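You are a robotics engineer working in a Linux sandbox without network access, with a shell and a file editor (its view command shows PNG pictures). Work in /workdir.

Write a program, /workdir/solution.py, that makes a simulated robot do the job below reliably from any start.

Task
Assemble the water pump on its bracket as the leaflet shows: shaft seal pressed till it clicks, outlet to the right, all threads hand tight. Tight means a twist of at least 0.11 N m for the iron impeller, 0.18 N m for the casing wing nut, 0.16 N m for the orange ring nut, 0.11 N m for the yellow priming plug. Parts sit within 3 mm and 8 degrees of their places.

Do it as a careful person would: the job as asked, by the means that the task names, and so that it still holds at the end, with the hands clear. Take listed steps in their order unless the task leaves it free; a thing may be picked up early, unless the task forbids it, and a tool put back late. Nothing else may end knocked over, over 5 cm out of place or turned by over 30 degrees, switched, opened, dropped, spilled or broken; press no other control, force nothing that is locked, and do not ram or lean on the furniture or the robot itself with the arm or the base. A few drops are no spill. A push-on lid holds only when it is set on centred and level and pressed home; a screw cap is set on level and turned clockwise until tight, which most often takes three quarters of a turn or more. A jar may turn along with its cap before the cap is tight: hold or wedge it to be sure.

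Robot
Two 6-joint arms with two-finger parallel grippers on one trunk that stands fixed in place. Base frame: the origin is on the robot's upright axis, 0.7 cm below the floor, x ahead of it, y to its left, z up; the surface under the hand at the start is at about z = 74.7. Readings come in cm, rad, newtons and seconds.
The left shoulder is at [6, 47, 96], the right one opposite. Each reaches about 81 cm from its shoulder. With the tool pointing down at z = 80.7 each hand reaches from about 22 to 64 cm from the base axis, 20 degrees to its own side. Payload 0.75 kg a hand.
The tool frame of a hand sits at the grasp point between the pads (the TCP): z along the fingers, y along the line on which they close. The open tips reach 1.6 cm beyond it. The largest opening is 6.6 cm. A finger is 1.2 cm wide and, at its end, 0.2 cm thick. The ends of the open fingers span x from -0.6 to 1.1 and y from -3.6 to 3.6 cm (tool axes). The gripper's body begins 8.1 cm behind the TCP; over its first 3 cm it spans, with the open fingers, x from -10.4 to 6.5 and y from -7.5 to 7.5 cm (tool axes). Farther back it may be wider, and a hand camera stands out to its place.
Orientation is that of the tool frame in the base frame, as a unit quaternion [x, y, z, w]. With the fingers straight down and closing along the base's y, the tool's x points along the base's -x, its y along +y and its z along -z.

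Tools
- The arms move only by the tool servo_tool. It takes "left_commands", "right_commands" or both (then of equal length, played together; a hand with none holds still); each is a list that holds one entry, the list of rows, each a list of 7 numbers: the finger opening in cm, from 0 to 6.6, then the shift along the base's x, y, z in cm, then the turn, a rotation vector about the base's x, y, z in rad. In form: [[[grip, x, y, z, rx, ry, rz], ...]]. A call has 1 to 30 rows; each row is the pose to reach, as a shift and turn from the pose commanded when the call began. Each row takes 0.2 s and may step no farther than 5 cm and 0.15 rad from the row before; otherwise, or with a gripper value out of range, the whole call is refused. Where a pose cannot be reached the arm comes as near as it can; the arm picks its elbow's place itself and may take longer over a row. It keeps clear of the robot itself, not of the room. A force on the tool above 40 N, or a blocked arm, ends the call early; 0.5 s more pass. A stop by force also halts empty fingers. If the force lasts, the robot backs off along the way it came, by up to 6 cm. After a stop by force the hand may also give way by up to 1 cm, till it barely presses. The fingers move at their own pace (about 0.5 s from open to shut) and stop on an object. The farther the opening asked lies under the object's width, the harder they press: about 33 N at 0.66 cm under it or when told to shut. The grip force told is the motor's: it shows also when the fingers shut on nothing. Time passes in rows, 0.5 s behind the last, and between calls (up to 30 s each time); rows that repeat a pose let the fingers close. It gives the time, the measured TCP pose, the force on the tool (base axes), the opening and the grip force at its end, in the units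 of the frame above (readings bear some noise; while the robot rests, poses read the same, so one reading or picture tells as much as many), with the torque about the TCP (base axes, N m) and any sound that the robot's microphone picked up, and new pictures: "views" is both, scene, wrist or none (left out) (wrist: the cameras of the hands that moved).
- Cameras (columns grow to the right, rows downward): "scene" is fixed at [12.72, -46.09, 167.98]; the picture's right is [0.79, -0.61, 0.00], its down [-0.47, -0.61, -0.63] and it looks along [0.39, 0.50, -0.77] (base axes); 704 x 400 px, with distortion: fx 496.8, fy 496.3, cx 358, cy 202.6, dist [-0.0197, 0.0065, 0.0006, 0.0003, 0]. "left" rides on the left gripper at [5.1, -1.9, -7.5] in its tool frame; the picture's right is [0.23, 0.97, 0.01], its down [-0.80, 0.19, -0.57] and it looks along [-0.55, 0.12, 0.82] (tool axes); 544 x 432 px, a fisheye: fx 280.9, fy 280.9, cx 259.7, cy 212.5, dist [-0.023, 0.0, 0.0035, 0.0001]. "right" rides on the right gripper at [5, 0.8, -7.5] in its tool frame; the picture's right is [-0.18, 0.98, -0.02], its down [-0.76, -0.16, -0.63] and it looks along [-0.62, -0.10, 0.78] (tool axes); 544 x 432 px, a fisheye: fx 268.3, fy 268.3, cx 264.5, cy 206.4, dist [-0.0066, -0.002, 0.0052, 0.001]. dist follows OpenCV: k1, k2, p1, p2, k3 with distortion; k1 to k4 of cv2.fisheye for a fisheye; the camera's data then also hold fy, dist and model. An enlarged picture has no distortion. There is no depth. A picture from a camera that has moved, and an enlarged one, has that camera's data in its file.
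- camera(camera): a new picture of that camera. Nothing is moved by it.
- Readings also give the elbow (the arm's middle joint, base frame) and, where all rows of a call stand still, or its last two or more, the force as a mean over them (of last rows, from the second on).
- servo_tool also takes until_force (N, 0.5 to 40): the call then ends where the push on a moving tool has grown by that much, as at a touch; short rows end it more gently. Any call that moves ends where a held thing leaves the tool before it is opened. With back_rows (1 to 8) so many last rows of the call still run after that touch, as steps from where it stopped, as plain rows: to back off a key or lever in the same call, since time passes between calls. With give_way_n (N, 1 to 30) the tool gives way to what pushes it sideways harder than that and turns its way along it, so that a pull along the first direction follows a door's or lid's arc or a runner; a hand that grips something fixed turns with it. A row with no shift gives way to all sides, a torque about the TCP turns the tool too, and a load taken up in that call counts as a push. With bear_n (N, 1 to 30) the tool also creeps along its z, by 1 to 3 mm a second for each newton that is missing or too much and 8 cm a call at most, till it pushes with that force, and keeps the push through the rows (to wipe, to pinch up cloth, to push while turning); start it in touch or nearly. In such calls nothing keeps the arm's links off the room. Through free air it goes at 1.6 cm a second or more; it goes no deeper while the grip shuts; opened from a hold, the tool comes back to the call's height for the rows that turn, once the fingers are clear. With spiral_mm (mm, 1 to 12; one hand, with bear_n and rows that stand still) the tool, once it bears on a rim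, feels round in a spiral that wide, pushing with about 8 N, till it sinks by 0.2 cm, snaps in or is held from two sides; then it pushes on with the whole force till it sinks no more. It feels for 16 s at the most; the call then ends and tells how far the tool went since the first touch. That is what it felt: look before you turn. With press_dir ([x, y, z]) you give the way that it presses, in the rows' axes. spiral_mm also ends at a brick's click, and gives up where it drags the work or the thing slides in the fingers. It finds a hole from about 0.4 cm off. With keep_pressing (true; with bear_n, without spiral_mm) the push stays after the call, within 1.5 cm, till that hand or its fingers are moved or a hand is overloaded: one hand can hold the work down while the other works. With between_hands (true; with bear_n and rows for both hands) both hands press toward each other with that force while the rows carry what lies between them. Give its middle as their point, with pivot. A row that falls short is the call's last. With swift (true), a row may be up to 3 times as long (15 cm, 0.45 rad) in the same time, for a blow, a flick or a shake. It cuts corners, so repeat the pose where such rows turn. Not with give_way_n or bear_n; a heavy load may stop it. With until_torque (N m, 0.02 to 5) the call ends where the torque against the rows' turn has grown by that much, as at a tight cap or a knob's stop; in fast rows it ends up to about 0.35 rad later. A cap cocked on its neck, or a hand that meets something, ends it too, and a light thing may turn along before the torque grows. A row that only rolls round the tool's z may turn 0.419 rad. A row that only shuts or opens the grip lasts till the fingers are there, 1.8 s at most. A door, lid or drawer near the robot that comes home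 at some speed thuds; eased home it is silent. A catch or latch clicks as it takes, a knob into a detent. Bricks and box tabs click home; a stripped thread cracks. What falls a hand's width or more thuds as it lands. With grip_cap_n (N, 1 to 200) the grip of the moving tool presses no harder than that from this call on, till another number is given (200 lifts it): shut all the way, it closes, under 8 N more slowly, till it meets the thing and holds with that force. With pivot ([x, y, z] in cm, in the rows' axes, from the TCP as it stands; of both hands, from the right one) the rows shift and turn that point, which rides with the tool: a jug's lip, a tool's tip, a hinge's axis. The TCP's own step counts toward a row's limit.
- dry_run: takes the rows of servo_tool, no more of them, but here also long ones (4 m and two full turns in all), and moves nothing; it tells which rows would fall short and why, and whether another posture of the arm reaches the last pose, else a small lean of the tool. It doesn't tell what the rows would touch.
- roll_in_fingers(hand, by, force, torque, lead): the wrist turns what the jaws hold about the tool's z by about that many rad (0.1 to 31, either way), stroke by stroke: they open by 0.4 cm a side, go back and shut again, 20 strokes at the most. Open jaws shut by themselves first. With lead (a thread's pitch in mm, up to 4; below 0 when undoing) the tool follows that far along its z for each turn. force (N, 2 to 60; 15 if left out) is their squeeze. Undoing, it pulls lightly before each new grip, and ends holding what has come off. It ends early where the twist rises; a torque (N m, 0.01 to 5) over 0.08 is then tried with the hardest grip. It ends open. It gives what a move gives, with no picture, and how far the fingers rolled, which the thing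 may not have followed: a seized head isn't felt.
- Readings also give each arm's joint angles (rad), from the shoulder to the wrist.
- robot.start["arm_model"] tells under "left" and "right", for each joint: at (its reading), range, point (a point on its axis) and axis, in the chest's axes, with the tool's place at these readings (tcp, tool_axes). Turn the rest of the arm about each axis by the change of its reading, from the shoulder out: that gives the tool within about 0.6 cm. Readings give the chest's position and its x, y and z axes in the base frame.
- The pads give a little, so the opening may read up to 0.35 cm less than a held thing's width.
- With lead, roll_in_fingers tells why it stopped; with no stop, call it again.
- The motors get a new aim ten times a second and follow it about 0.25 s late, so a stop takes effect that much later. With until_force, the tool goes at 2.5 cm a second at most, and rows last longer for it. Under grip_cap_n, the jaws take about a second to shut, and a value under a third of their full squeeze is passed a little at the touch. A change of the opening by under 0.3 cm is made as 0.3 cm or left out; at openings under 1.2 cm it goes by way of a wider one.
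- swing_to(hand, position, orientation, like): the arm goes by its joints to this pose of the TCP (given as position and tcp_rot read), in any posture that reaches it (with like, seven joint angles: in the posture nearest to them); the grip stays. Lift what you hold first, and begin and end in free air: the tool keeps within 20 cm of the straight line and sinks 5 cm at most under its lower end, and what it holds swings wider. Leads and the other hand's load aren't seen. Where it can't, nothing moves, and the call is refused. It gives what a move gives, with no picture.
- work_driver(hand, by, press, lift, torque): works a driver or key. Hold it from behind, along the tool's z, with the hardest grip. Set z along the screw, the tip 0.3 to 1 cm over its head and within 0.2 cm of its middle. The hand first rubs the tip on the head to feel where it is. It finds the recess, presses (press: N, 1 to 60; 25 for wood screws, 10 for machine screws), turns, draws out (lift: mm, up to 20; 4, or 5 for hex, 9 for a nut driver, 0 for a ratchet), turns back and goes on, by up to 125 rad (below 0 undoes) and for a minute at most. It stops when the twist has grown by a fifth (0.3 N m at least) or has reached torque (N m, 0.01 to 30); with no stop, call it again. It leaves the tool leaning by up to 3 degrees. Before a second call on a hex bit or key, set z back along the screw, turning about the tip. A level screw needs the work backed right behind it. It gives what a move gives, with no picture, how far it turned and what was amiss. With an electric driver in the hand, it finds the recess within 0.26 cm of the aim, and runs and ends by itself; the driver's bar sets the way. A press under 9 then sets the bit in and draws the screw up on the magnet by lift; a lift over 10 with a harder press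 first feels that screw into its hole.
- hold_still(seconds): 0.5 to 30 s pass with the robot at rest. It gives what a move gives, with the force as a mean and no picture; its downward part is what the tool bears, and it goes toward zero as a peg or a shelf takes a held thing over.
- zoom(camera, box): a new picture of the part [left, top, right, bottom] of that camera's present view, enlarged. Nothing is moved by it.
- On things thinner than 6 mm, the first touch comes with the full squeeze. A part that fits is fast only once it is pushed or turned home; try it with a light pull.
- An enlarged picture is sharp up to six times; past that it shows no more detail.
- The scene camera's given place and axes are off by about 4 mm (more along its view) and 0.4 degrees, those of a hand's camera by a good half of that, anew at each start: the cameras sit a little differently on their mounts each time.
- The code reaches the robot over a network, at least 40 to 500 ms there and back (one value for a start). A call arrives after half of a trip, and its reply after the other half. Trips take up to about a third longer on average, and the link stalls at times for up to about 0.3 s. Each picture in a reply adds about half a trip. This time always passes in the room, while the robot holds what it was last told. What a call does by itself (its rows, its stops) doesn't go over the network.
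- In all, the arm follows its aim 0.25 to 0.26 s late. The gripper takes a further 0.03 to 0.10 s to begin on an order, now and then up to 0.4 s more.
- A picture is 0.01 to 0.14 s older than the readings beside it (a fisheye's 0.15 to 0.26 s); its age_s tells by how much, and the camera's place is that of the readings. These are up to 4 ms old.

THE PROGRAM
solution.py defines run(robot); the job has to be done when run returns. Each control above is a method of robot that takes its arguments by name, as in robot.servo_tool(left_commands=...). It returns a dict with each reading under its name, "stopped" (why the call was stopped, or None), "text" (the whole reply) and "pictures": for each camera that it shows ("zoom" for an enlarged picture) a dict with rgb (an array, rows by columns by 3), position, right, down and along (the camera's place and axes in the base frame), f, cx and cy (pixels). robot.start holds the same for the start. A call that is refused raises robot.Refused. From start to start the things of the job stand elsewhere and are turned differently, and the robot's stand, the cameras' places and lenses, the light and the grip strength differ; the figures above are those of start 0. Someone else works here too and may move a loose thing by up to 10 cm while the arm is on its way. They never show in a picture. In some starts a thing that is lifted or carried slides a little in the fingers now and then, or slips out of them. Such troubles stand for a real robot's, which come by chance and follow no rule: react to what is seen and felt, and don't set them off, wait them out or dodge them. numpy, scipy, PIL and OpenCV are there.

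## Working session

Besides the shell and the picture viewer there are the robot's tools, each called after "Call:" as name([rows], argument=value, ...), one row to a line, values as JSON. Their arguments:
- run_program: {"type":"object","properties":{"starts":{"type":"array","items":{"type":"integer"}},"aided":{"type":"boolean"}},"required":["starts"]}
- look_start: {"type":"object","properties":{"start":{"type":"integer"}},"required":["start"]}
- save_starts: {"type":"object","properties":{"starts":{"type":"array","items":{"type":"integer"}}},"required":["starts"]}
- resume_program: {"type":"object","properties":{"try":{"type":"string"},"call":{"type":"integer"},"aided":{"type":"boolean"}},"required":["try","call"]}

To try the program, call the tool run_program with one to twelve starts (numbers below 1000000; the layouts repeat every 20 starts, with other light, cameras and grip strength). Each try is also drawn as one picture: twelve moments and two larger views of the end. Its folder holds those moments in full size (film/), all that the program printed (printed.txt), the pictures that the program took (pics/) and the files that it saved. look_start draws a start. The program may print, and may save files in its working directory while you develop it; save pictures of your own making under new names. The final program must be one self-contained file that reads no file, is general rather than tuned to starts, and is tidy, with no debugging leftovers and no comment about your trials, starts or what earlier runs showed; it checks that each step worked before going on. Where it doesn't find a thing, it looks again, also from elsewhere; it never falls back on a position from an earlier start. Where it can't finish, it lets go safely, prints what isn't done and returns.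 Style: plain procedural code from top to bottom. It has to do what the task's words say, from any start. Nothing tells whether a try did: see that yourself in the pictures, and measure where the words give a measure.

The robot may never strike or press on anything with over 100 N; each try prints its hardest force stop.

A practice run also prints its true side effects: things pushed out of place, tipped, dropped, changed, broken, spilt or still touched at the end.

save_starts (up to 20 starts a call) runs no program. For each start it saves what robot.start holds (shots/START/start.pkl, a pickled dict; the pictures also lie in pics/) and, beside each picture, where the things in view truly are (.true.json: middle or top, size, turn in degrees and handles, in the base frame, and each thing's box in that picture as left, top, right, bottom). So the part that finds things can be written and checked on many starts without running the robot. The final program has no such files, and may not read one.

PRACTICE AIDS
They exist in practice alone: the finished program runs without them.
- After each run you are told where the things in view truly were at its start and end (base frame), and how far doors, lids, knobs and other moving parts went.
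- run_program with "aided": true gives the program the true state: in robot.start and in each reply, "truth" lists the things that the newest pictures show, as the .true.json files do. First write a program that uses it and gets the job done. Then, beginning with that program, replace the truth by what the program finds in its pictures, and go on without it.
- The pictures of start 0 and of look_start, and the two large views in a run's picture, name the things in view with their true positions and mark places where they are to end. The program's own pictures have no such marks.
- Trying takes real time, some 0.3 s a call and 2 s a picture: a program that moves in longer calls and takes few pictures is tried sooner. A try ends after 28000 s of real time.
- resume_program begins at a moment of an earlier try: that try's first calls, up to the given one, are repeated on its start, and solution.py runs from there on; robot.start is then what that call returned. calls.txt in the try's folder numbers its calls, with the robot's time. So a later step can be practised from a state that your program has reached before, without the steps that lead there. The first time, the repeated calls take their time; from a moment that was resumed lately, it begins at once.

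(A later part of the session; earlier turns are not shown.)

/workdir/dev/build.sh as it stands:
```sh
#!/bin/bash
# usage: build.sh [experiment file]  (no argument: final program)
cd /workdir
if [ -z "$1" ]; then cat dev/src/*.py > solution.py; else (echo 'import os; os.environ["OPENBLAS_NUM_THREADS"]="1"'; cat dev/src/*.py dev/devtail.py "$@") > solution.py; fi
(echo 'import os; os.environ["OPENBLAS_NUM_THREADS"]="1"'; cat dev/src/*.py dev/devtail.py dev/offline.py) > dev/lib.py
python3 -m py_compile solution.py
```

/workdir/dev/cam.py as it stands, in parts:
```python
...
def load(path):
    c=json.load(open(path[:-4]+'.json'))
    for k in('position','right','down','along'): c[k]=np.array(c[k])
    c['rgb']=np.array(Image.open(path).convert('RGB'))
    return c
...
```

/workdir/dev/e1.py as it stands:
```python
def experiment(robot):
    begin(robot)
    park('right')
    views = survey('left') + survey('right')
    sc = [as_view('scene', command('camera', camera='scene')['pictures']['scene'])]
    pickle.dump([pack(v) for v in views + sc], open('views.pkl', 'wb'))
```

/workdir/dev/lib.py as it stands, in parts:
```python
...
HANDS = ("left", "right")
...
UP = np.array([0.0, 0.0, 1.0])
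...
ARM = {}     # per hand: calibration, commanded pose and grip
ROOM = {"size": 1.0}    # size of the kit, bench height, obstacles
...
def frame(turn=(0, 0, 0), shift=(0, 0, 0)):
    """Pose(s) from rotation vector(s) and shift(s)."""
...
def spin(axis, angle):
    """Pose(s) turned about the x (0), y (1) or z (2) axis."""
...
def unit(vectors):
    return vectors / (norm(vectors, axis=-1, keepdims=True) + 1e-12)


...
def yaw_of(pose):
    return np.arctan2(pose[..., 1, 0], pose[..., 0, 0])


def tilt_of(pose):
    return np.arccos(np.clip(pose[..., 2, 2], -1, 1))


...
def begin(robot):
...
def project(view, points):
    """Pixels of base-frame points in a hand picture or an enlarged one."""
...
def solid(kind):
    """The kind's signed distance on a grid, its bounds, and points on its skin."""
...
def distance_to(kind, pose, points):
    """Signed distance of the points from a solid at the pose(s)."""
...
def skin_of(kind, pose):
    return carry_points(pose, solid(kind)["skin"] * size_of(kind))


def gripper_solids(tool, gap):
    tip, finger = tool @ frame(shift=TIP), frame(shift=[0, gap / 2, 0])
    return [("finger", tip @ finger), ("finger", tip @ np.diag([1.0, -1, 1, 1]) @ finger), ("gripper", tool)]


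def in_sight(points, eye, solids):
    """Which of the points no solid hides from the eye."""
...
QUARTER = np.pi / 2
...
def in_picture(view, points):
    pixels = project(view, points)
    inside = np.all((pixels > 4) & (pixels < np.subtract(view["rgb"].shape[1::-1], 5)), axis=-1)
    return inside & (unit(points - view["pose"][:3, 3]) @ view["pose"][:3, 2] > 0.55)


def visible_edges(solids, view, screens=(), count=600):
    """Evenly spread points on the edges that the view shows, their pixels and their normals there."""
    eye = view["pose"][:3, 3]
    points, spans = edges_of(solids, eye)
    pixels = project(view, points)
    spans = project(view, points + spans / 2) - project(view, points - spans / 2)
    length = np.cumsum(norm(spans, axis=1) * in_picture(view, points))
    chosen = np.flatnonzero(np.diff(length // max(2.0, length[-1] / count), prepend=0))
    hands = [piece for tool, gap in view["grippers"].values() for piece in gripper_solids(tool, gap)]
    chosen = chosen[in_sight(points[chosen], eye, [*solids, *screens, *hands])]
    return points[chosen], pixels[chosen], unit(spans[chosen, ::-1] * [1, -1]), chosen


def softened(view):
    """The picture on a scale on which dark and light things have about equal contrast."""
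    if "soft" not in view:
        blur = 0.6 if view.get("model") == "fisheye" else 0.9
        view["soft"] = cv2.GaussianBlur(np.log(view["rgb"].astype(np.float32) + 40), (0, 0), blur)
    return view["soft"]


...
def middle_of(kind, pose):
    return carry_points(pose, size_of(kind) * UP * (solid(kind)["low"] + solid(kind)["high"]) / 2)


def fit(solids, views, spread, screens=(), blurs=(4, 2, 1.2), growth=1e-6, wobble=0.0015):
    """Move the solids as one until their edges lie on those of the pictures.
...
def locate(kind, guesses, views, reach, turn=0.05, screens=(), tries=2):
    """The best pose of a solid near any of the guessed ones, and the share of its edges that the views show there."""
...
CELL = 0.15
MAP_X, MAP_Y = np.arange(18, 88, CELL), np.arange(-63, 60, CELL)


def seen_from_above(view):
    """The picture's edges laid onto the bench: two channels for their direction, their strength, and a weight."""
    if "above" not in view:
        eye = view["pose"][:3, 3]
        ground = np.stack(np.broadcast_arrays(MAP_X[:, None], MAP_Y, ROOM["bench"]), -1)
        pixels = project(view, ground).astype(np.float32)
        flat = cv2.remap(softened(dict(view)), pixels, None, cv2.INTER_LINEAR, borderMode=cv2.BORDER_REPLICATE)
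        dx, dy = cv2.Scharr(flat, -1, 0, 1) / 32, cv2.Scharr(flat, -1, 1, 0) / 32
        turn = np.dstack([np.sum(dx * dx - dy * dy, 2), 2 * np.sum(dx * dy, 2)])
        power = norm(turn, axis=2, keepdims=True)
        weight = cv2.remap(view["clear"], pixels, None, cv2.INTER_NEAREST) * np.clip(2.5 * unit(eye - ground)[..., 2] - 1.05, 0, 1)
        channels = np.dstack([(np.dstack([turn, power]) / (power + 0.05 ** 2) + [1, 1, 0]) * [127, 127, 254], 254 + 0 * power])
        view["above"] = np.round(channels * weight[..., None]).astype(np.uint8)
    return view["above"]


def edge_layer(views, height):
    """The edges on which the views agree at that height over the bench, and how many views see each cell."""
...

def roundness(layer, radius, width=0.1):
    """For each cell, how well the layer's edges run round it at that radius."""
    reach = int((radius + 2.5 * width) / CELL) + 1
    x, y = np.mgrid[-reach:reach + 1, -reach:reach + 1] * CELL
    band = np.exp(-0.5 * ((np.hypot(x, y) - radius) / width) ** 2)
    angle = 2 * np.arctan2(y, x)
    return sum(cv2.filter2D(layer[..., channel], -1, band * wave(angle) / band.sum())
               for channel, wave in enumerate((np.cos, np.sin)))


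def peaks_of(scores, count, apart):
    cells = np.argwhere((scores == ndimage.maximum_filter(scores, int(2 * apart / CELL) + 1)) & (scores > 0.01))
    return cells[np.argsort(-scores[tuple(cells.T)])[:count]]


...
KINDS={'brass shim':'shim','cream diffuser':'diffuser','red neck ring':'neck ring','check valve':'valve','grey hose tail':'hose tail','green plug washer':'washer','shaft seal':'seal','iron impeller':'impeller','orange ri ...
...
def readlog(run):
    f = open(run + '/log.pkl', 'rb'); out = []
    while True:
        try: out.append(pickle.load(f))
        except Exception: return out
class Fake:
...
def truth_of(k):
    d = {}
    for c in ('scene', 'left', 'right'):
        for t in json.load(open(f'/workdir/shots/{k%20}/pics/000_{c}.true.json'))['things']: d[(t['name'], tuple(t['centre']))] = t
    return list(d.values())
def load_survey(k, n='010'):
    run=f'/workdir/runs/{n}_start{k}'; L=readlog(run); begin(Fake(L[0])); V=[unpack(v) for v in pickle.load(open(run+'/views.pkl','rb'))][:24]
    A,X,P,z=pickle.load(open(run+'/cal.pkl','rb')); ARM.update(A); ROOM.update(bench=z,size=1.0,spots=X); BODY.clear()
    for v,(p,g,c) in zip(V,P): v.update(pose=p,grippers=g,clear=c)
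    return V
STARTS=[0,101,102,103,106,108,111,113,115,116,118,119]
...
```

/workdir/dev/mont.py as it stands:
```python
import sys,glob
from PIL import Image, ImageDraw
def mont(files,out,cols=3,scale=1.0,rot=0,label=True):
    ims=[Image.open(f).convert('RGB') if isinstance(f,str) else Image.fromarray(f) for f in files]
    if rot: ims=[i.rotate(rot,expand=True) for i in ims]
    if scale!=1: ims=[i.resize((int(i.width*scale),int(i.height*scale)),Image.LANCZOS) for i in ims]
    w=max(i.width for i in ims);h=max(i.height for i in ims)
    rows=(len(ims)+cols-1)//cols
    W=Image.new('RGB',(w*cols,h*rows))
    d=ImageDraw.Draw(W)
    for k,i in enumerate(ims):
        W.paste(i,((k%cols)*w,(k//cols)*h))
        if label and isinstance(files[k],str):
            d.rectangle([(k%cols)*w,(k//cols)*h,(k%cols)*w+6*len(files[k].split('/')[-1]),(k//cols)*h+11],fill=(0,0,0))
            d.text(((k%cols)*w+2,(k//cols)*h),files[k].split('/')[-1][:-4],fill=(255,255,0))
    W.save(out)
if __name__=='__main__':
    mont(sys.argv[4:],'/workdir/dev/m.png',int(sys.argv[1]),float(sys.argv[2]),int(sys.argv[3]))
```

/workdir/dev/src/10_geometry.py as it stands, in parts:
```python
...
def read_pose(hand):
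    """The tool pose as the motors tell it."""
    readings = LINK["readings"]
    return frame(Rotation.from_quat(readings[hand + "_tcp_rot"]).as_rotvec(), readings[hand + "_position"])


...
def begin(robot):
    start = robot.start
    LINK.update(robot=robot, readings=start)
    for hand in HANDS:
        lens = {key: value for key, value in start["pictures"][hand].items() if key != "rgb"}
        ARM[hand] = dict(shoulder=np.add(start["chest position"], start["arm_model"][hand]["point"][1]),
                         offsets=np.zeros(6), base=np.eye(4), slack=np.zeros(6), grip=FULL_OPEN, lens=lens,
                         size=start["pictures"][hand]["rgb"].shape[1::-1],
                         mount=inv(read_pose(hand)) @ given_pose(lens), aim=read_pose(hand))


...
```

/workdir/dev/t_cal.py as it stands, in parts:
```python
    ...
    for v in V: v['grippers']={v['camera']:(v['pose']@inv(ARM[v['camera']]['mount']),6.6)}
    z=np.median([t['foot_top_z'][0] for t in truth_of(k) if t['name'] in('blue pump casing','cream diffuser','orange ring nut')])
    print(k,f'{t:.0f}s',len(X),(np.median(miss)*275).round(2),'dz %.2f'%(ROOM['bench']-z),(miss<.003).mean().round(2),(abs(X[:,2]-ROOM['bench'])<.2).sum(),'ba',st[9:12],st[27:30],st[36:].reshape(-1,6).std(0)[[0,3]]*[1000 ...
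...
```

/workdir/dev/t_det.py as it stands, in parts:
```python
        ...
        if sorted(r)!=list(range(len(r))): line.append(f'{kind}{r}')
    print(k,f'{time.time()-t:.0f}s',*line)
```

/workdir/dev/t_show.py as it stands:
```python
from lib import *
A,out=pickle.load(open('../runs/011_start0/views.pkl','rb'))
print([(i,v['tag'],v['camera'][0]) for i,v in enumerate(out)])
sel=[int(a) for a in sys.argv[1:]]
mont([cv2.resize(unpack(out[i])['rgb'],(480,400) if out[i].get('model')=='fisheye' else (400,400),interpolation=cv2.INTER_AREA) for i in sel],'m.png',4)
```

```bash
cd /workdir/dev; cat > t1.py <<'E'
from lib import *
for k in (0,):
    L=readlog(f'../runs/013_start{k}'); begin(Fake(L[0])); Q=[]
    for n,name,a,r in L[51:88]:
        print(n,r['t'],r['left_position'],r['left_tcp_rot'],r['left_joint angles'])
    print({k:v for k,v in L[0]['pictures']['left'].items() if k!='rgb'})
E
python3 t1.py
```

```text
51 122.1 [30.0, -10.08, 82.07] [0.546, 0.819, -0.098, 0.146] [1.173, 0.867, 0.0, 1.044, 0.003, 0.878, -0.007]
52 122.9 [30.0, -10.08, 82.07] [0.546, 0.819, -0.098, 0.146] [1.173, 0.867, 0.0, 1.044, 0.003, 0.878, -0.007]
53 123.7 [30.0, -10.08, 82.07] [0.546, 0.819, -0.098, 0.146] [1.173, 0.867, 0.0, 1.044, 0.003, 0.878, -0.007]
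54 124.5 [29.94, -9.99, 81.93] [0.546, 0.82, -0.097, 0.144] [1.173, 0.867, 0.0, 1.047, 0.003, 0.878, -0.007]
55 125.3 [29.94, -9.99, 81.93] [0.546, 0.82, -0.097, 0.144] [1.173, 0.867, 0.0, 1.047, 0.003, 0.878, -0.007]
56 126.1 [29.94, -9.99, 81.93] [0.546, 0.82, -0.097, 0.144] [1.173, 0.867, 0.0, 1.047, 0.003, 0.878, -0.007]
57 126.9 [29.94, -9.99, 81.93] [0.546, 0.82, -0.097, 0.144] [1.173, 0.867, 0.0, 1.047, 0.003, 0.878, -0.007]
58 127.7 [29.95, -9.96, 81.87] [0.546, 0.82, -0.097, 0.143] [1.173, 0.869, 0.0, 1.047, 0.003, 0.878, -0.007]
59 128.7 [29.95, -9.97, 81.85] [0.546, 0.82, -0.097, 0.144] [1.173, 0.869, 0.0, 1.049, 0.003, 0.876, -0.007]
60 129.5 [29.95, -9.97, 81.85] [0.546, 0.82, -0.097, 0.144] [1.173, 0.869, 0.0, 1.049, 0.003, 0.876, -0.007]
61 130.3 [29.95, -9.97, 81.85] [0.546, 0.82, -0.097, 0.144] [1.173, 0.869, 0.0, 1.049, 0.003, 0.876, -0.007]
62 131.1 [29.94, -9.97, 81.78] [0.546, 0.82, -0.096, 0.144] [1.173, 0.871, 0.0, 1.049, 0.003, 0.876, -0.007]
63 131.9 [29.94, -9.97, 81.78] [0.546, 0.82, -0.096, 0.144] [1.173, 0.871, 0.0, 1.049, 0.003, 0.876, -0.007]
64 132.7 [29.94, -9.97, 81.78] [0.546, 0.82, -0.096, 0.144] [1.173, 0.871, 0.0, 1.049, 0.003, 0.876, -0.007]
65 133.5 [29.94, -9.97, 81.78] [0.546, 0.82, -0.096, 0.144] [1.173, 0.871, 0.0, 1.049, 0.003, 0.876, -0.007]
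66 134.3 [29.98, -10.0, 81.77] [0.546, 0.819, -0.097, 0.145] [1.171, 0.871, 0.0, 1.049, 0.003, 0.873, -0.007]
67 135.1 [29.98, -9.97, 81.75] [0.546, 0.819, -0.097, 0.145] [1.171, 0.871, 0.0, 1.049, 0.003, 0.873, -0.007]
68 135.9 [29.98, -9.97, 81.75] [0.546, 0.819, -0.097, 0.145] [1.171, 0.871, 0.0, 1.049, 0.003, 0.873, -0.007]
69 136.7 [29.98, -9.97, 81.75] [0.546, 0.819, -0.097, 0.145] [1.171, 0.871, 0.0, 1.049, 0.003, 0.873, -0.007]
70 137.6 [29.98, -9.97, 81.75] [0.546, 0.819, -0.097, 0.145] [1.171, 0.871, 0.0, 1.049, 0.003, 0.873, -0.007]
71 138.4 [30.02, -9.96, 81.75] [0.546, 0.819, -0.097, 0.145] [1.171, 0.871, 0.0, 1.049, 0.003, 0.873, -0.009]
72 139.2 [30.02, -9.96, 81.72] [0.546, 0.819, -0.097, 0.145] [1.171, 0.871, 0.0, 1.051, 0.003, 0.869, -0.009]
73 140.0 [30.04, -9.93, 81.68] [0.546, 0.819, -0.097, 0.145] [1.169, 0.871, 0.0, 1.052, 0.005, 0.869, -0.009]
74 140.8 [30.04, -9.93, 81.68] [0.546, 0.819, -0.097, 0.145] [1.169, 0.871, 0.0, 1.052, 0.005, 0.869, -0.009]
75 141.6 [30.07, -9.92, 81.67] [0.546, 0.819, -0.097, 0.145] [1.169, 0.871, 0.0, 1.052, 0.005, 0.869, -0.01]
76 142.4 [30.12, -9.9, 81.68] [0.546, 0.819, -0.097, 0.145] [1.169, 0.871, 0.0, 1.052, 0.005, 0.869, -0.01]
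77 143.2 [30.13, -9.87, 81.59] [0.546, 0.819, -0.097, 0.144] [1.168, 0.873, 0.0, 1.052, 0.005, 0.869, -0.01]
78 144.0 [30.16, -9.86, 81.59] [0.546, 0.819, -0.097, 0.144] [1.168, 0.873, 0.0, 1.052, 0.005, 0.869, -0.012]
79 144.8 [30.28, -9.86, 81.57] [0.546, 0.819, -0.098, 0.145] [1.166, 0.873, 0.0, 1.052, 0.007, 0.866, -0.014]
80 145.6 [30.28, -9.86, 81.56] [0.546, 0.819, -0.098, 0.145] [1.166, 0.873, 0.0, 1.052, 0.007, 0.866, -0.014]
81 146.4 [30.4, -9.81, 81.47] [0.546, 0.82, -0.097, 0.145] [1.162, 0.874, 0.0, 1.052, 0.007, 0.864, -0.017]
82 147.2 [30.38, -9.75, 81.26] [0.547, 0.819, -0.096, 0.143] [1.162, 0.878, 0.0, 1.052, 0.009, 0.864, -0.017]
83 148.0 [30.43, -9.7, 81.07] [0.546, 0.82, -0.096, 0.143] [1.162, 0.881, 0.0, 1.052, 0.009, 0.862, -0.019]
84 148.9 [30.48, -9.69, 81.07] [0.546, 0.82, -0.096, 0.143] [1.161, 0.881, 0.0, 1.052, 0.009, 0.862, -0.021]
85 149.7 [30.52, -9.71, 81.05] [0.546, 0.819, -0.098, 0.145] [1.161, 0.881, 0.0, 1.054, 0.009, 0.857, -0.023]
86 150.5 [30.61, -9.67, 81.05] [0.546, 0.819, -0.098, 0.145] [1.159, 0.881, 0.0, 1.054, 0.01, 0.857, -0.023]
87 151.4 [30.73, -9.63, 81.03] [0.546, 0.82, -0.098, 0.145] [1.157, 0.881, 0.0, 1.054, 0.01, 0.857, -0.024]
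{'position': array([ 27.6 ,  11.44, 111.4 ]), 'right': array([-0.22,  0.97,  0.  ]), 'down': array([0.81, 0.18, 0.56]), 'along': array([ 0.55,  0.13, -0.83]), 'f': 280.9, 'cx': 259.7, 'cy': 212.5, 'fy': 280.9, 'dist': array([-0.02,  0.  ,  0.  ,  0.  ]), 'model': 'fisheye', 'age_s': 0.199}
```

```bash
cd /workdir; ls runs/011_start0 runs/011_start0/pics | head -20; ls runs/011_start0/pics | tail -4; python3 -c "
from PIL import Image; import glob
print(Image.open(sorted(glob.glob('runs/011_start0/pics/*.png'))[-1]).size)"; du -sh runs; df -h . | tail -1; cd dev; python3 t_show.py 25 26 27 28 29 49 52 55 >/dev/null
```

```text
runs/011_start0:
calls.txt
film
film.png
log.pkl
out.txt
pics
printed.txt
solution.py
views.pkl

runs/011_start0/pics:
000_left.json
000_left.png
000_right.json
000_right.png
000_scene.json
000_scene.png
005_left.json
005_left.png
327_zoom.json
327_zoom.png
331_zoom.json
331_zoom.png
(544, 544)
582M	runs
/dev/vda        252G  2.1G   80G   3% /
```

View /workdir/dev/m.png

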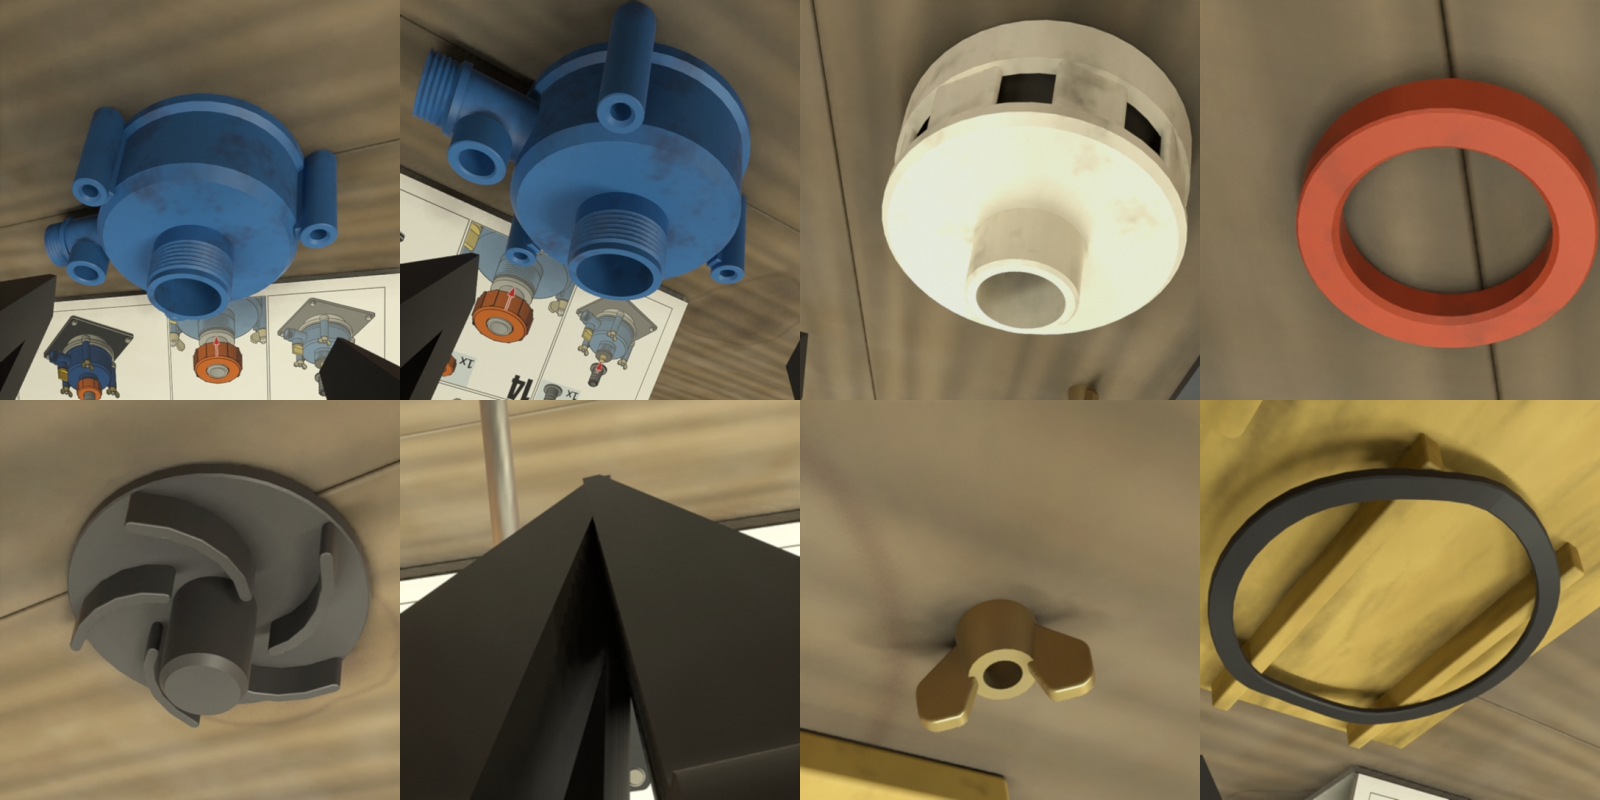

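```bash
cd /workdir; dev/build.sh dev/e1.py; cd dev; cat > t2.py <<'E'
from lib import *
def ortho(V,h):
    ground = np.stack(np.broadcast_arrays(MAP_X[:, None], MAP_Y, ROOM["bench"]+h), -1); T=0;W=1e-6
    for v in V:
        px=project(v,ground).astype(np.float32); w=cv2.remap(v['clear'],px,None,cv2.INTER_NEAREST)*np.clip(2.5*unit(v['pose'][:3,3]-ground)[...,2]-1.05,0,1)
        T=T+cv2.remap(v['rgb'],px,None,cv2.INTER_LINEAR)*w[...,None]; W=W+w[...,None]
    return (T/W).astype(np.uint8)[::-1,::-1]
mont([ortho(load_survey(int(k)),.8) for k in sys.argv[1:]],'m.png',2)
E
python3 t2.py 102 106 108 113 116 119; python3 - <<'E'
import sys; sys.path.insert(0,'/workdir/dev')
from lib import *
from collections import defaultdict
D=defaultdict(list)
for k in range(20):
    for t in truth_of(k): D[t['name']].append(t)
for n,ts in D.items():
    c=np.array([t['centre'] for t in ts]); print(n,len(ts),c.min(0),c.max(0),ts[0].get('size'))
E
```

```text
brass shim 20 [ 40.3 -34.7  74.1] [52.7 -7.7 76.8] [2.2, 2.2, 0.2]
cream diffuser 20 [ 28.1 -22.1  75.6] [64.3 28.3 77.4] [8.1, 8.1, 4.9]
red neck ring 20 [ 24.3 -15.   73.3] [66.6 52.4 75.2] None
large casing gasket 20 [ 54.4 -38.6  75. ] [ 62.4 -11.7  76.9] [10.2, 10.2, 0.3]
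blue pump casing 20 [40.5 -8.3 76.4] [66.6 30.1 78.3] [15.3, 11.3, 6.6]
check valve 20 [ 26.  -52.6  74.2] [70.8 40.3 76.6] [3.9, 3.9, 2.2]
grey hose tail 20 [29.8  3.7 75.3] [75.3 46.5 77.2] [3.9, 3.9, 4.3]
green plug washer 20 [ 39.6 -38.8  74.2] [51.1 -9.6 76.2] [2.2, 2.2, 0.2]
shaft seal 20 [ 37.4 -52.1  73.6] [ 75.1 -22.   76.5] [2.5, 2.5, 1.1]
iron impeller 20 [31.4  2.9 74.4] [71.7 36.9 76.9] [6.6, 6.6, 2.6]
casing wing nut 59 [ 24.4 -45.9  73.8] [77.8 24.5 76.5] [2.8, 1.3, 1.5]
orange ring nut 20 [27.7 -3.5 74.1] [75.6 39.7 76. ] [5.1, 5.1, 2.1]
yellow priming plug 20 [ 34.4 -55.3  74.2] [73.9 10.4 76.6] [2.2, 2.2, 2.8]
yellow tee spanner 15 [ 40.9 -58.6  78.2] [ 54.2 -31.1  80.6] [5.2, 1.7, 8.5]
dowel sleeve 1 [ 43.6 -68.3  74. ] [ 43.6 -68.3  74. ] [1.0, 1.0, 1.7]
```

View /workdir/dev/m.png

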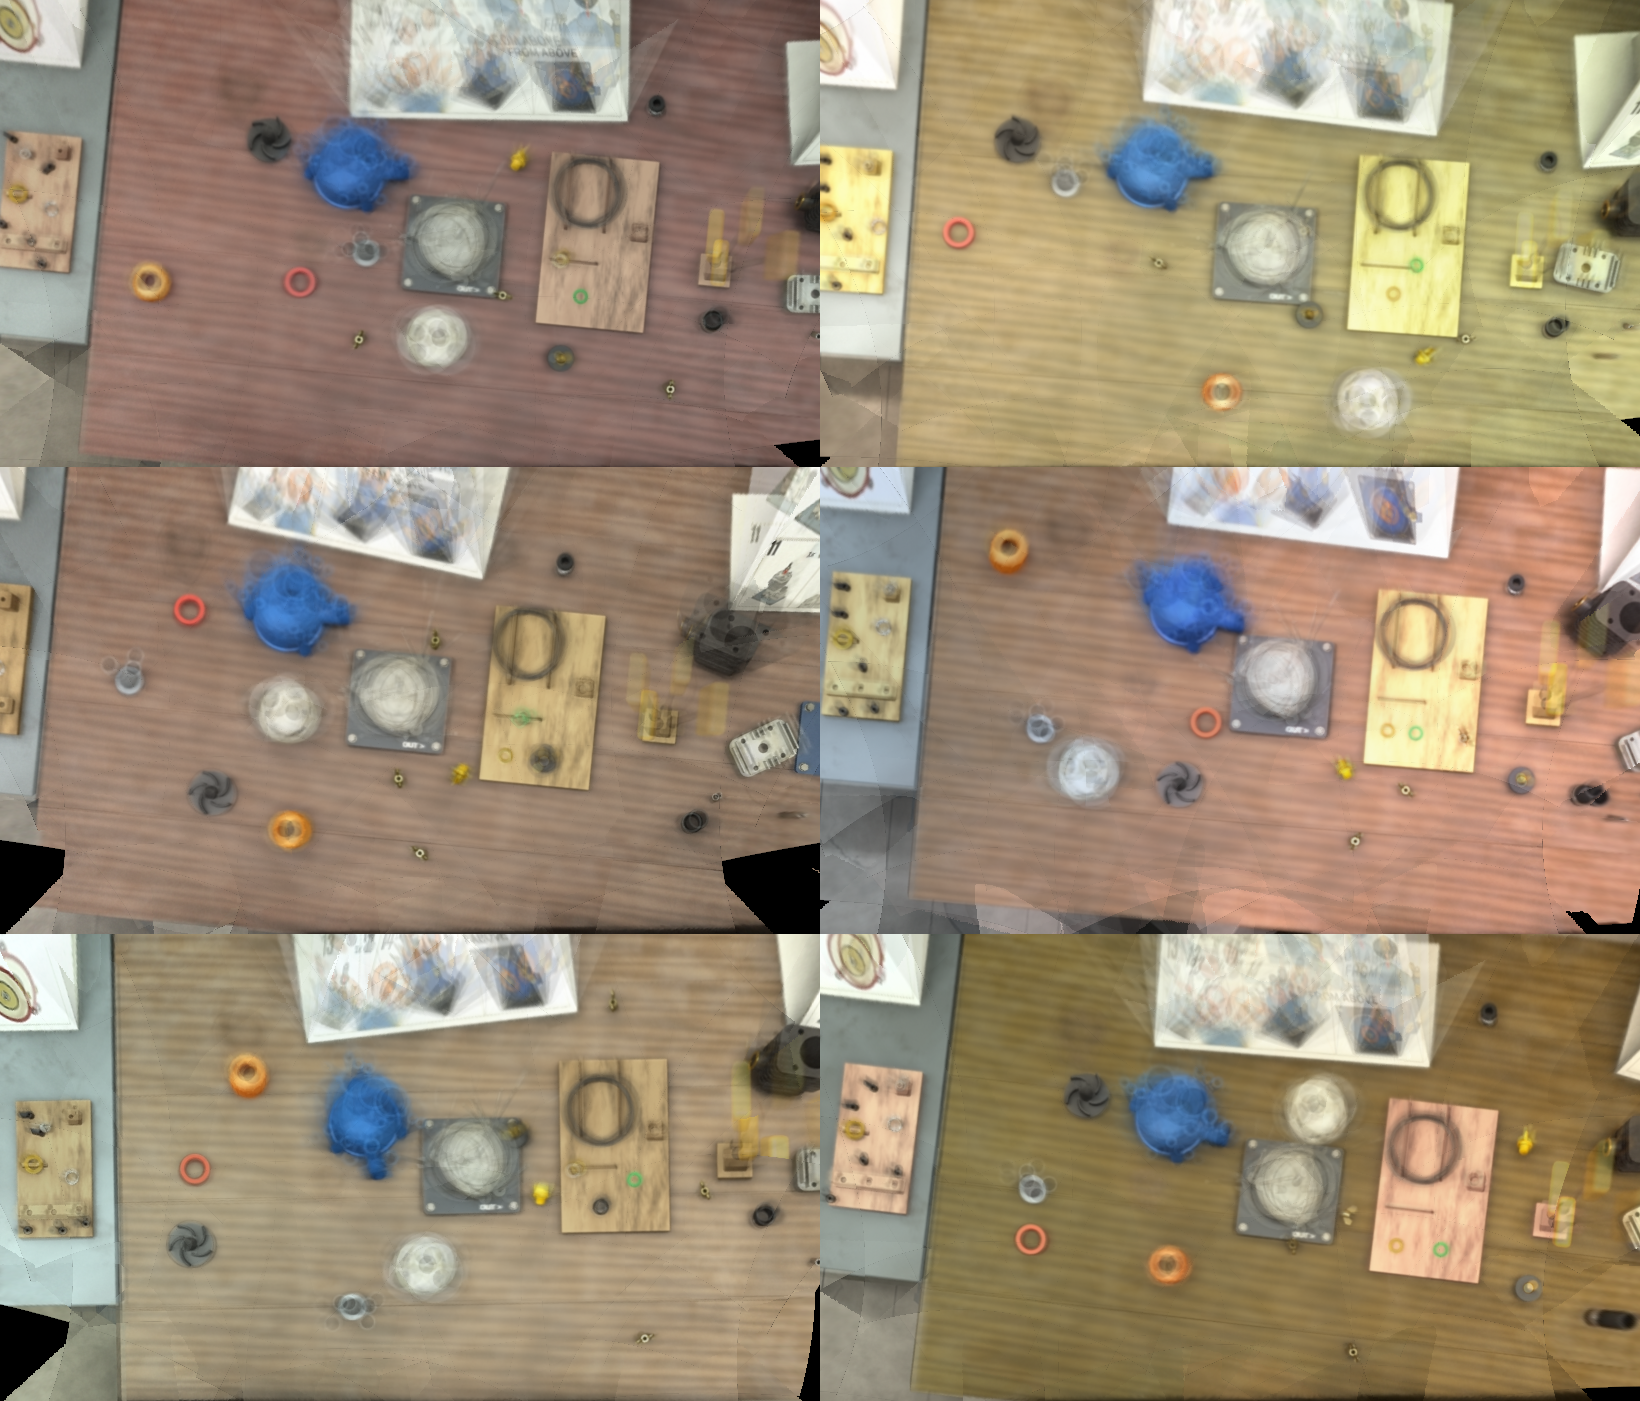

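```bash
cd /workdir/dev; cat >> src/35_find.py <<'E'


def views_of(point, views, count=5):
    """The views that show the point best."""
    def merit(view):
        column, row = project(view, point).astype(int)
        offset = view["pose"][:3, 3] - point
        return in_picture(view, point) and view["clear"][row, column] * offset[2] / norm(offset) ** 2.5

    return sorted(filter(merit, views), key=merit)[-count:]


def colour_of(kind, pose, views):
    """The middle colour that the views show on the solid: red and blue against green, and brightness, as logarithms."""
    samples = [np.zeros((1, 3))]
    for view in views:
        points = skin_of(kind, pose)
        points = points[in_picture(view, points)]
        columns, rows = project(view, points[in_sight(points, view["pose"][:3, 3], [(kind, pose), *hands_in(view)])]).round().astype(int).T
        samples.append(tone(view, view["rgb"][rows, columns]))
    return np.median(np.vstack(samples), axis=0)


def tone(view, rgb):
    return np.log(rgb + np.float32(8)) @ np.float32([[1, 0, 0], [-1, -1, 1], [0, 1, 0]]) - ARM[view["camera"]]["cast"]
E
python3 - <<'E'
p='src/25_fit.py'; s=open(p).read()
s=s.replace('''    hands = [piece for tool, gap in view["grippers"].values() for piece in gripper_solids(tool, gap)]
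    chosen = chosen[in_sight(points[chosen], eye, [*solids, *screens, *hands])]''','''    chosen = chosen[in_sight(points[chosen], eye, [*solids, *screens, *hands_in(view)])]''')
s=s.replace('''def visible_edges(''','''def hands_in(view):
    return [piece for tool, gap in view["grippers"].values() for piece in gripper_solids(tool, gap)]


def visible_edges(''')
open(p,'w').write(s)
E
cd ..; dev/build.sh dev/e1.py; cd dev; cat > t3.py <<'E'
from lib import *
R={}
for k in STARTS[int(sys.argv[1])::2]:
    V=load_survey(k); t=time.time()
    for h in HANDS: ARM[h]['cast']=np.zeros(3,np.float32)
    S=roundness(edge_layer(V,3.3)[0],5.5,.15).clip(0)*roundness(edge_layer(V,3.5)[0],4.2,.15).clip(0); c=peaks_of(S,1,2)[0]
    P=np.array([MAP_X[c[0]],MAP_Y[c[1]],ROOM['bench']+3.3]); W=views_of(P,V,8)
    B,s=locate('bracket',frame(np.outer(np.arange(-.4,.41,.05),UP),P),W[-4:],[.4,.4,.4])
    for i in range(2):
        m,s,g=fit([('bracket',B)],W,[.01,.01,.03,.3,.3,.3],growth=.04); B=m@B; ROOM['size']*=1+g
    T={(t['name'],i):t for i,t in enumerate(truth_of(k))}
    for h in HANDS: ARM[h]['cast']=colour_of('bracket',B,views_of(P,[v for v in V if v['camera']==h])).astype(np.float32)
    print(k,'bracket',B[:3,3]-UP*ROOM['bench'],'yaw %.1f tilt %.2f s %.2f size %.3f t %.1f'%(np.degrees(yaw_of(B)),np.degrees(tilt_of(B)),s,ROOM['size'],time.time()-t),ARM['left']['cast'],ARM['right']['cast'])
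    out=[]
    for (n,i),t_ in T.items():
        kind=KINDS.get(n)
        if not kind: continue
        t=time.time(); c=np.array(t_['centre']); y=np.radians(t_.get('yaw',0))
        G=spin(2,np.arange(12)*np.pi/6)[:,None]@spin(1,np.radians(t_['tilt']))@spin(2,[0,QUARTER]) if t_.get('tilt',0)>10 else spin(2,y+np.arange(4)*QUARTER) if kind=='casing' else spin(2,[y])
        G=G.reshape(-1,4,4); c[2]+=ROOM['bench']-min(x['foot_top_z'][0] for x in T.values() if 'foot_top_z' in x)
        G[:,:3,3]=c-G[:,:3,:3]@(solid(kind)['low']+solid(kind)['high'])/2
        W=views_of(c,V); p,s=locate(kind,G,W,[1.3,1.3,.4]); out.append((kind,p,s,colour_of(kind,p,W),len(W),time.time()-t))
    pickle.dump((B,ROOM['size'],out),open(f'../runs/010_start{k}/parts.pkl','wb'))
E
python3 t3.py 0 > o0 & python3 t3.py 1 > o1; wait; cat o0 o1; cat > t4.py <<'E'
from lib import *
D={}
for k in STARTS:
    for kind,p,s,c,n,t in pickle.load(open(f'../runs/010_start{k}/parts.pkl','rb'))[2]: D.setdefault(kind,[]).append((s,*c,n,t,np.degrees(tilt_of(p))))
for kind,a in D.items():
    a=np.array(a); print(f'{kind:10}','sup',np.sort(a[:,0])[[0,1,2,len(a)//2,-1]],'col',np.median(a[:,1:4],0),'sd',a[:,1:4].std(0),'n',a[:,4].min(),'t %.2f'%a[:,5].mean(),'tilt %.1f'%np.median(a[:,6]))
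E
python3 t4.py
```

```text
0 bracket [49.28  2.25  3.15] yaw 8.5 tilt 0.18 s 0.65 size 0.978 t 4.1 [ 0.01 -0.15  5.25] [-0.01 -0.09  5.42]
102 bracket [51.21 -8.09  3.13] yaw -5.6 tilt 0.20 s 0.66 size 0.987 t 4.1 [ 0.   -0.09  4.99] [-0.03 -0.07  5.1 ]
106 bracket [50.09 -6.72  3.24] yaw -4.2 tilt 0.21 s 0.65 size 1.005 t 3.8 [ 0.05 -0.1   5.32] [-0.04 -0.18  5.3 ]
111 bracket [48.2   8.    3.31] yaw 1.2 tilt 0.10 s 0.62 size 1.019 t 4.5 [ 0.1  -0.1   5.02] [ 0.09 -0.03  5.06]
115 bracket [54.15  4.71  3.12] yaw -5.6 tilt 0.28 s 0.67 size 0.966 t 3.7 [ 0.1  -0.08  5.07] [ 0.02 -0.05  5.08]
118 bracket [49.9  -8.34  3.18] yaw -13.1 tilt 0.45 s 0.67 size 0.996 t 3.9 [ 0.07 -0.02  5.14] [ 0.08 -0.14  5.18]
101 bracket [50.31  8.39  3.21] yaw -5.6 tilt 0.15 s 0.67 size 0.993 t 4.2 [ 0.04 -0.19  5.16] [ 0.06 -0.18  5.16]
103 bracket [ 51.77 -18.71   3.07] yaw -1.9 tilt 0.19 s 0.69 size 0.964 t 3.6 [ 0.06 -0.12  4.98] [ 0.03 -0.07  5.24]
108 bracket [52.95  0.17  3.26] yaw -5.6 tilt 0.27 s 0.67 size 1.004 t 3.9 [ 0.02 -0.09  5.19] [ 0.01 -0.1   5.17]
113 bracket [55.2  -9.33  3.25] yaw -5.0 tilt 0.10 s 0.66 size 1.002 t 5.3 [-0.03 -0.01  4.93] [ 0.09 -0.02  5.43]
116 bracket [ 53.33 -10.78   3.18] yaw 0.9 tilt 0.06 s 0.68 size 0.988 t 4.0 [-0.05 -0.1   5.09] [ 0.   -0.09  5.19]
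119 bracket [ 49.5  -10.52   3.21] yaw -6.9 tilt 0.28 s 0.66 size 0.999 t 3.7 [-0.01 -0.13  5.1 ] [ 0.07 -0.17  5.2 ]
shim       sup [0.61 0.64 0.65 0.74 0.77] col [ 0.16 -0.42 -0.08] sd [0.06 0.15 0.11] n 5.0 t 0.40 tilt 0.8
diffuser   sup [0.59 0.59 0.61 0.63 0.67] col [ 0.01 -0.01  0.19] sd [0.01 0.02 0.1 ] n 5.0 t 0.41 tilt 2.2
neck ring  sup [0.73 0.73 0.73 0.75 0.77] col [ 0.53 -0.13 -0.38] sd [0.1  0.08 0.15] n 5.0 t 0.42 tilt 3.2
gasket     sup [0.66 0.67 0.67 0.7  0.73] col [ 0.08 -0.08 -0.67] sd [0.04 0.08 0.07] n 5.0 t 0.34 tilt 0.7
casing     sup [0.65 0.66 0.67 0.68 0.69] col [-0.41  0.5  -0.47] sd [0.05 0.04 0.06] n 5.0 t 0.83 tilt 0.2
valve      sup [0.67 0.69 0.69 0.71 0.76] col [ 0.08 -0.08 -0.72] sd [0.04 0.07 0.18] n 5.0 t 0.31 tilt 0.5
hose tail  sup [0.72 0.72 0.72 0.74 0.75] col [-0.02  0.06 -0.17] sd [0.   0.01 0.08] n 5.0 t 0.26 tilt 0.2
washer     sup [0.7  0.7  0.72 0.76 0.77] col [-0.2  -0.36  0.04] sd [0.04 0.07 0.08] n 5.0 t 0.28 tilt 0.8
seal       sup [0.62 0.65 0.69 0.71 0.74] col [ 0.08 -0.05 -0.76] sd [0.04 0.05 0.16] n 5.0 t 0.29 tilt 0.8
impeller   sup [0.45 0.68 0.68 0.69 0.72] col [ 0.02  0.04 -0.5 ] sd [0.01 0.02 0.13] n 5.0 t 0.22 tilt 0.8
wing nut   sup [0.43 0.45 0.48 0.57 0.63] col [ 0.12 -0.23 -0.5 ] sd [0.04 0.08 0.16] n 4.0 t 0.21 tilt 0.6
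ring nut   sup [0.67 0.69 0.69 0.7  0.71] col [ 0.34 -0.44 -0.16] sd [0.05 0.13 0.06] n 5.0 t 0.23 tilt 3.0
plug       sup [0.42 0.48 0.5  0.54 0.61] col [ 0.16 -0.71 -0.16] sd [0.03 0.11 0.11] n 5.0 t 1.34 tilt 88.9
```

```bash
cd /workdir/dev; python3 - <<'E'
p='src/35_find.py'; s=open(p).read()
i=s.index('def seen_from_above'); j=s.index('def roundness')
s=s[:i]+'''# per kind: its colour as tone() gives it, its circles as radius and height, and the tilts at which it can lie (degrees)
LOOKS = {
    "bracket": ((0, 0, 0), [(5.5, 3.2), (4.2, 3.5)], []),
    "casing": ((-0.41, 0.5, -0.47), [(4.9, 3.7), (1.58, 6.73)], [30, 100, 150]),
    "diffuser": ((0.01, -0.01, 0.19), [(4.1, 3.1), (1.19, 4.97)], [20, 90, 147]),
    "gasket": ((0.06, -0.06, -0.7), [(4.6, 0.2), (5.2, 0.2)], [8]),
    "impeller": ((0.02, 0.04, -0.5), [(3.35, 0.3), (0.88, 2.5)], [15, 155]),
    "ring nut": ((0.34, -0.44, -0.16), [(2.55, 2), (1.27, 2.1)], [180, 15, 90]),
    "neck ring": ((0.53, -0.13, -0.38), [(1.55, 0.45), (2.14, 0.45)], [15]),
    "hose tail": ((-0.02, 0.06, -0.17), [(1.97, 0.3), (0.85, 4.38), (1.15, 4.3)], [180, 20, 100]),
    "valve": ((0.08, -0.08, -0.72), [(1.98, 1), (0.75, 2.2)], [180, 20, 50, 135]),
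    "washer": ((-0.2, -0.36, 0.04), [(0.68, 0.2), (1.1, 0.2)], [25]),
    "seal": ((0.08, -0.05, -0.76), [(1.22, 1.16), (0.62, 1.16)], [180, 25, 90]),
    "plug": ((0.16, -0.71, -0.16), [(1.1, 1.1)], [90, 63, 120, 180]),
    "shim": ((0.16, -0.42, -0.08), [(1.115, 0.15), (0.615, 0.15)], [25]),
    "wing nut": ((0.12, -0.23, -0.5), [(0.6, 0.8), (0.315, 0.87)], [180, 36, 98]),
}


def tone(view, rgb):
    """Red and blue against green, and brightness, as logarithms and against the colour of the bracket."""
    return np.log(rgb + np.float32(8)) @ np.float32([[1, 0, 0], [-1, -1, 1], [0, 1, 0]]) - ARM[view["camera"]]["cast"]


def seen_from_above(view):
    """The picture laid onto the bench: two channels for its edges' direction, one for their strength, and a weight."""
    if "above" not in view:
        ground = np.stack(np.broadcast_arrays(MAP_X[1::3, None], MAP_Y[1::3], ROOM["bench"]), -1)
        coarse = np.dstack([project(view, ground), np.clip(2.5 * unit(view["pose"][:3, 3] - ground)[..., 2] - 1.05, 0, 1)])
        columns, rows, steep = cv2.split(cv2.resize(coarse.astype(np.float32), None, fx=3, fy=3))
        flat = cv2.remap(softened(dict(view)), columns, rows, cv2.INTER_LINEAR, borderMode=cv2.BORDER_REPLICATE)
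        dx, dy = cv2.Scharr(flat, -1, 0, 1) / 32, cv2.Scharr(flat, -1, 1, 0) / 32
        even, odd = (cv2.transform(term, np.ones((1, 3))) for term in (dx * dx - dy * dy, 2 * dx * dy))
        power = np.hypot(even, odd) + 0.05 ** 2
        weight = 254 * cv2.remap(view["clear"], columns, rows, cv2.INTER_NEAREST) * steep
        view["above"] = cv2.merge([cv2.convertScaleAbs(weight * share) for share in (
            0.5 + 0.5 * even / power, 0.5 + 0.5 * odd / power, 1 - 0.05 ** 2 / power, 1)])
    return view["above"]


def edge_layer(views, height):
    """Direction and strength of the edges on which the views agree at that height, and how many views see each cell."""
    total = np.zeros((len(MAP_X), len(MAP_Y), 4), np.uint16)
    for view in views:
        x, y, z = view["pose"][:3, 3] - [MAP_X[0], MAP_Y[0], ROOM["bench"]]
        share = height / z
        if share < 0.7:
            warp = np.array([[1 - share, 0, share * y / CELL], [0, 1 - share, share * x / CELL]])
            total += cv2.warpAffine(seen_from_above(view), warp, (len(MAP_Y), len(MAP_X)))
    even, odd, strength, seen = cv2.split(total / np.float32(254))
    return np.array([(2 * even - seen) / (seen + 0.3), (2 * odd - seen) / (seen + 0.3), strength / (seen + 0.3), seen])


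def roundness(layer, radius):
    """For each cell, how well the layer's edges run round it at that radius."""
    reach = int(1.1 * radius / CELL) + 3
    x, y = np.mgrid[-reach:reach + 1, -reach:reach + 1] * CELL
    band = np.exp(-0.5 * ((np.hypot(x, y) - radius) / (0.07 + 0.015 * radius)) ** 2)
    return np.maximum(0, sum(cv2.filter2D(channel.astype(np.float32), -1, band * wave(2 * np.arctan2(y, x)) / band.sum())
                             for channel, wave in zip(layer, (np.cos, np.sin))))


def lumpiness(layer, radius):
    """For each cell, how many more edges the layer has within that radius than farther out."""
    strength = layer[2].astype(np.float32)
    inner, outer = (cv2.GaussianBlur(strength, (0, 0), width * radius / CELL) for width in (0.6, 1.2))
    return np.maximum(0, inner - 1.1 * outer)


def likely_places(kind, layer_at, upright, count):
    """Where the middle of a thing of the kind may be, the likeliest place first."""
    circles, shape = np.multiply(LOOKS[kind][1], ROOM["size"]), solid(kind)
    feet = np.array([0] if kind == "bracket" else [0, 0.5, 1, 1.75])
    radius = norm(shape["high"] - shape["low"]) / 3
    if upright:
        scores = [np.prod([roundness(layer_at(round(4 * (foot + z))), r) for r, z in circles], 0) for foot in feet]
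    else:
        scores = [lumpiness(layer_at(round(4 * (foot + 0.6 * radius))), radius) for foot in feet]
    best = np.max(scores, 0)
    cells = np.argwhere((best == ndimage.maximum_filter(best, 15)) & (best > 0))
    return [np.array([MAP_X[i], MAP_Y[j], ROOM["bench"] + feet[np.argmax([score[i, j] for score in scores])] + shape["high"][2] / 2])
            for i, j in cells[np.argsort(-best[tuple(cells.T)])[:count]]]


'''+s[s.index('def views_of'):s.index('\n\ndef tone')]
s=s.replace('np.arange(18, 88, CELL), np.arange(-63, 60, CELL)','18 + CELL * np.arange(468), -66 + CELL * np.arange(852)')
open(p,'w').write(s)
p='src/10_geometry.py'; s=open(p).read()
s=s.replace('aim=read_pose(hand))','aim=read_pose(hand), cast=0)')
open(p,'w').write(s)
E
cd ..; dev/build.sh dev/e1.py; cd dev; cat > t5.py <<'E'
from lib import *
for k in STARTS[int(sys.argv[1])::2]:
    V=load_survey(k); t=time.time(); B,ROOM['size'],parts=pickle.load(open(f'../runs/010_start{k}/parts.pkl','rb'))
    L=cache(lambda n:edge_layer(V,n*.25)[:3].astype(np.float16)); line=[]
    for kind in LOOKS:
        if kind=='bracket': continue
        rr=[]
        for up in (1,0):
            c=np.array(likely_places(kind,L,up,80))
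            prev=[('bracket',B)]+[(q[0],q[1]) for q in parts if list(LOOKS).index(q[0])<list(LOOKS).index(kind)]
            keep=np.all([distance_to(a,b,c)>0.05 if a in('bracket','gasket') else norm((c-middle_of(a,b))[:,:2],axis=1)>solid(a)['high'][0]+.3 for a,b in prev],0); c=c[keep]
            rr.append([(lambda d:int(d.argmin()) if d.min()<1.0 else -1)(norm((c-middle_of(kind,q[1]))[:,:2],axis=1)) for q in parts if q[0]==kind])
        if sorted(rr[0])!=list(range(len(rr[0]))): line.append(f'{kind}{rr[0]}/{rr[1]}')
        elif max(rr[1])>5 or min(rr[1])<0: line.append(f'({kind}{rr[1]})')
    print(k,f'{time.time()-t:.0f}s',*line)
E
python3 t5.py 0 > o0 & python3 t5.py 1 > o1; wait; cat o0 o1
```

```text
0 6s (casing[-1]) (diffuser[-1]) (ring nut[-1]) washer[1]/[21] (seal[12]) plug[4]/[2] shim[3]/[-1] wing nut[2, 23, 8]/[0, 2, 1]
102 5s (casing[-1]) (diffuser[-1]) (gasket[-1]) (impeller[-1]) (neck ring[13]) (hose tail[14]) (valve[12]) (seal[7]) plug[2]/[1] (shim[18]) wing nut[3, 5, 11]/[0, 4, 6]
106 5s (casing[-1]) (diffuser[-1]) (gasket[14]) (neck ring[21]) (hose tail[19]) (valve[20]) washer[2]/[20] (seal[8]) plug[8]/[2] wing nut[32, 50, 18]/[3, -1, 5]
111 5s (casing[-1]) (diffuser[13]) (gasket[-1]) impeller[2]/[10] (ring nut[-1]) (neck ring[15]) (valve[7]) (seal[8]) plug[-1]/[12] (shim[11]) wing nut[9, 17, 11]/[0, 2, 1]
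115 5s (casing[-1]) (diffuser[-1]) (gasket[-1]) (valve[18]) (washer[8]) (seal[31]) plug[3]/[1] wing nut[9, 5, 6]/[2, 1, 0]
118 5s (casing[-1]) (diffuser[-1]) (gasket[-1]) (neck ring[17]) (hose tail[8]) (valve[8]) (washer[11]) seal[1]/[13] plug[5]/[9] (shim[7]) wing nut[8, 14, 4]/[6, 2, 0]
101 6s (diffuser[-1]) (gasket[12]) (neck ring[21]) (washer[8]) plug[3]/[1] (shim[40]) wing nut[12, 11, 13]/[0, 17, 1]
103 5s (casing[-1]) (diffuser[24]) (gasket[-1]) (ring nut[11]) (neck ring[13]) (valve[7]) (seal[19]) plug[10]/[3] shim[2]/[35] wing nut[16, 10, 15]/[6, 0, 7]
108 6s (casing[-1]) (diffuser[-1]) (gasket[10]) (neck ring[6]) (hose tail[8]) (valve[19]) washer[2]/[6] seal[1]/[3] plug[8]/[3] wing nut[18, 5, 3]/[13, 0, 1]
113 5s (casing[-1]) (diffuser[-1]) (gasket[-1]) (ring nut[6]) (neck ring[32]) (valve[17]) (washer[14]) (seal[6]) plug[10]/[0] wing nut[19, 9, 10]/[5, 1, 2]
116 5s (casing[-1]) (diffuser[-1]) (gasket[-1]) (ring nut[13]) (neck ring[10]) (valve[19]) (washer[28]) plug[3]/[9] (shim[10]) wing nut[27, 21, 8]/[0, 2, 1]
119 5s (casing[-1]) (diffuser[-1]) (gasket[-1]) (impeller[-1]) (neck ring[11]) (valve[10]) washer[1]/[26] seal[1]/[12] plug[1]/[3] wing nut[-1, 8, 22]/[30, 2, 48]
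```

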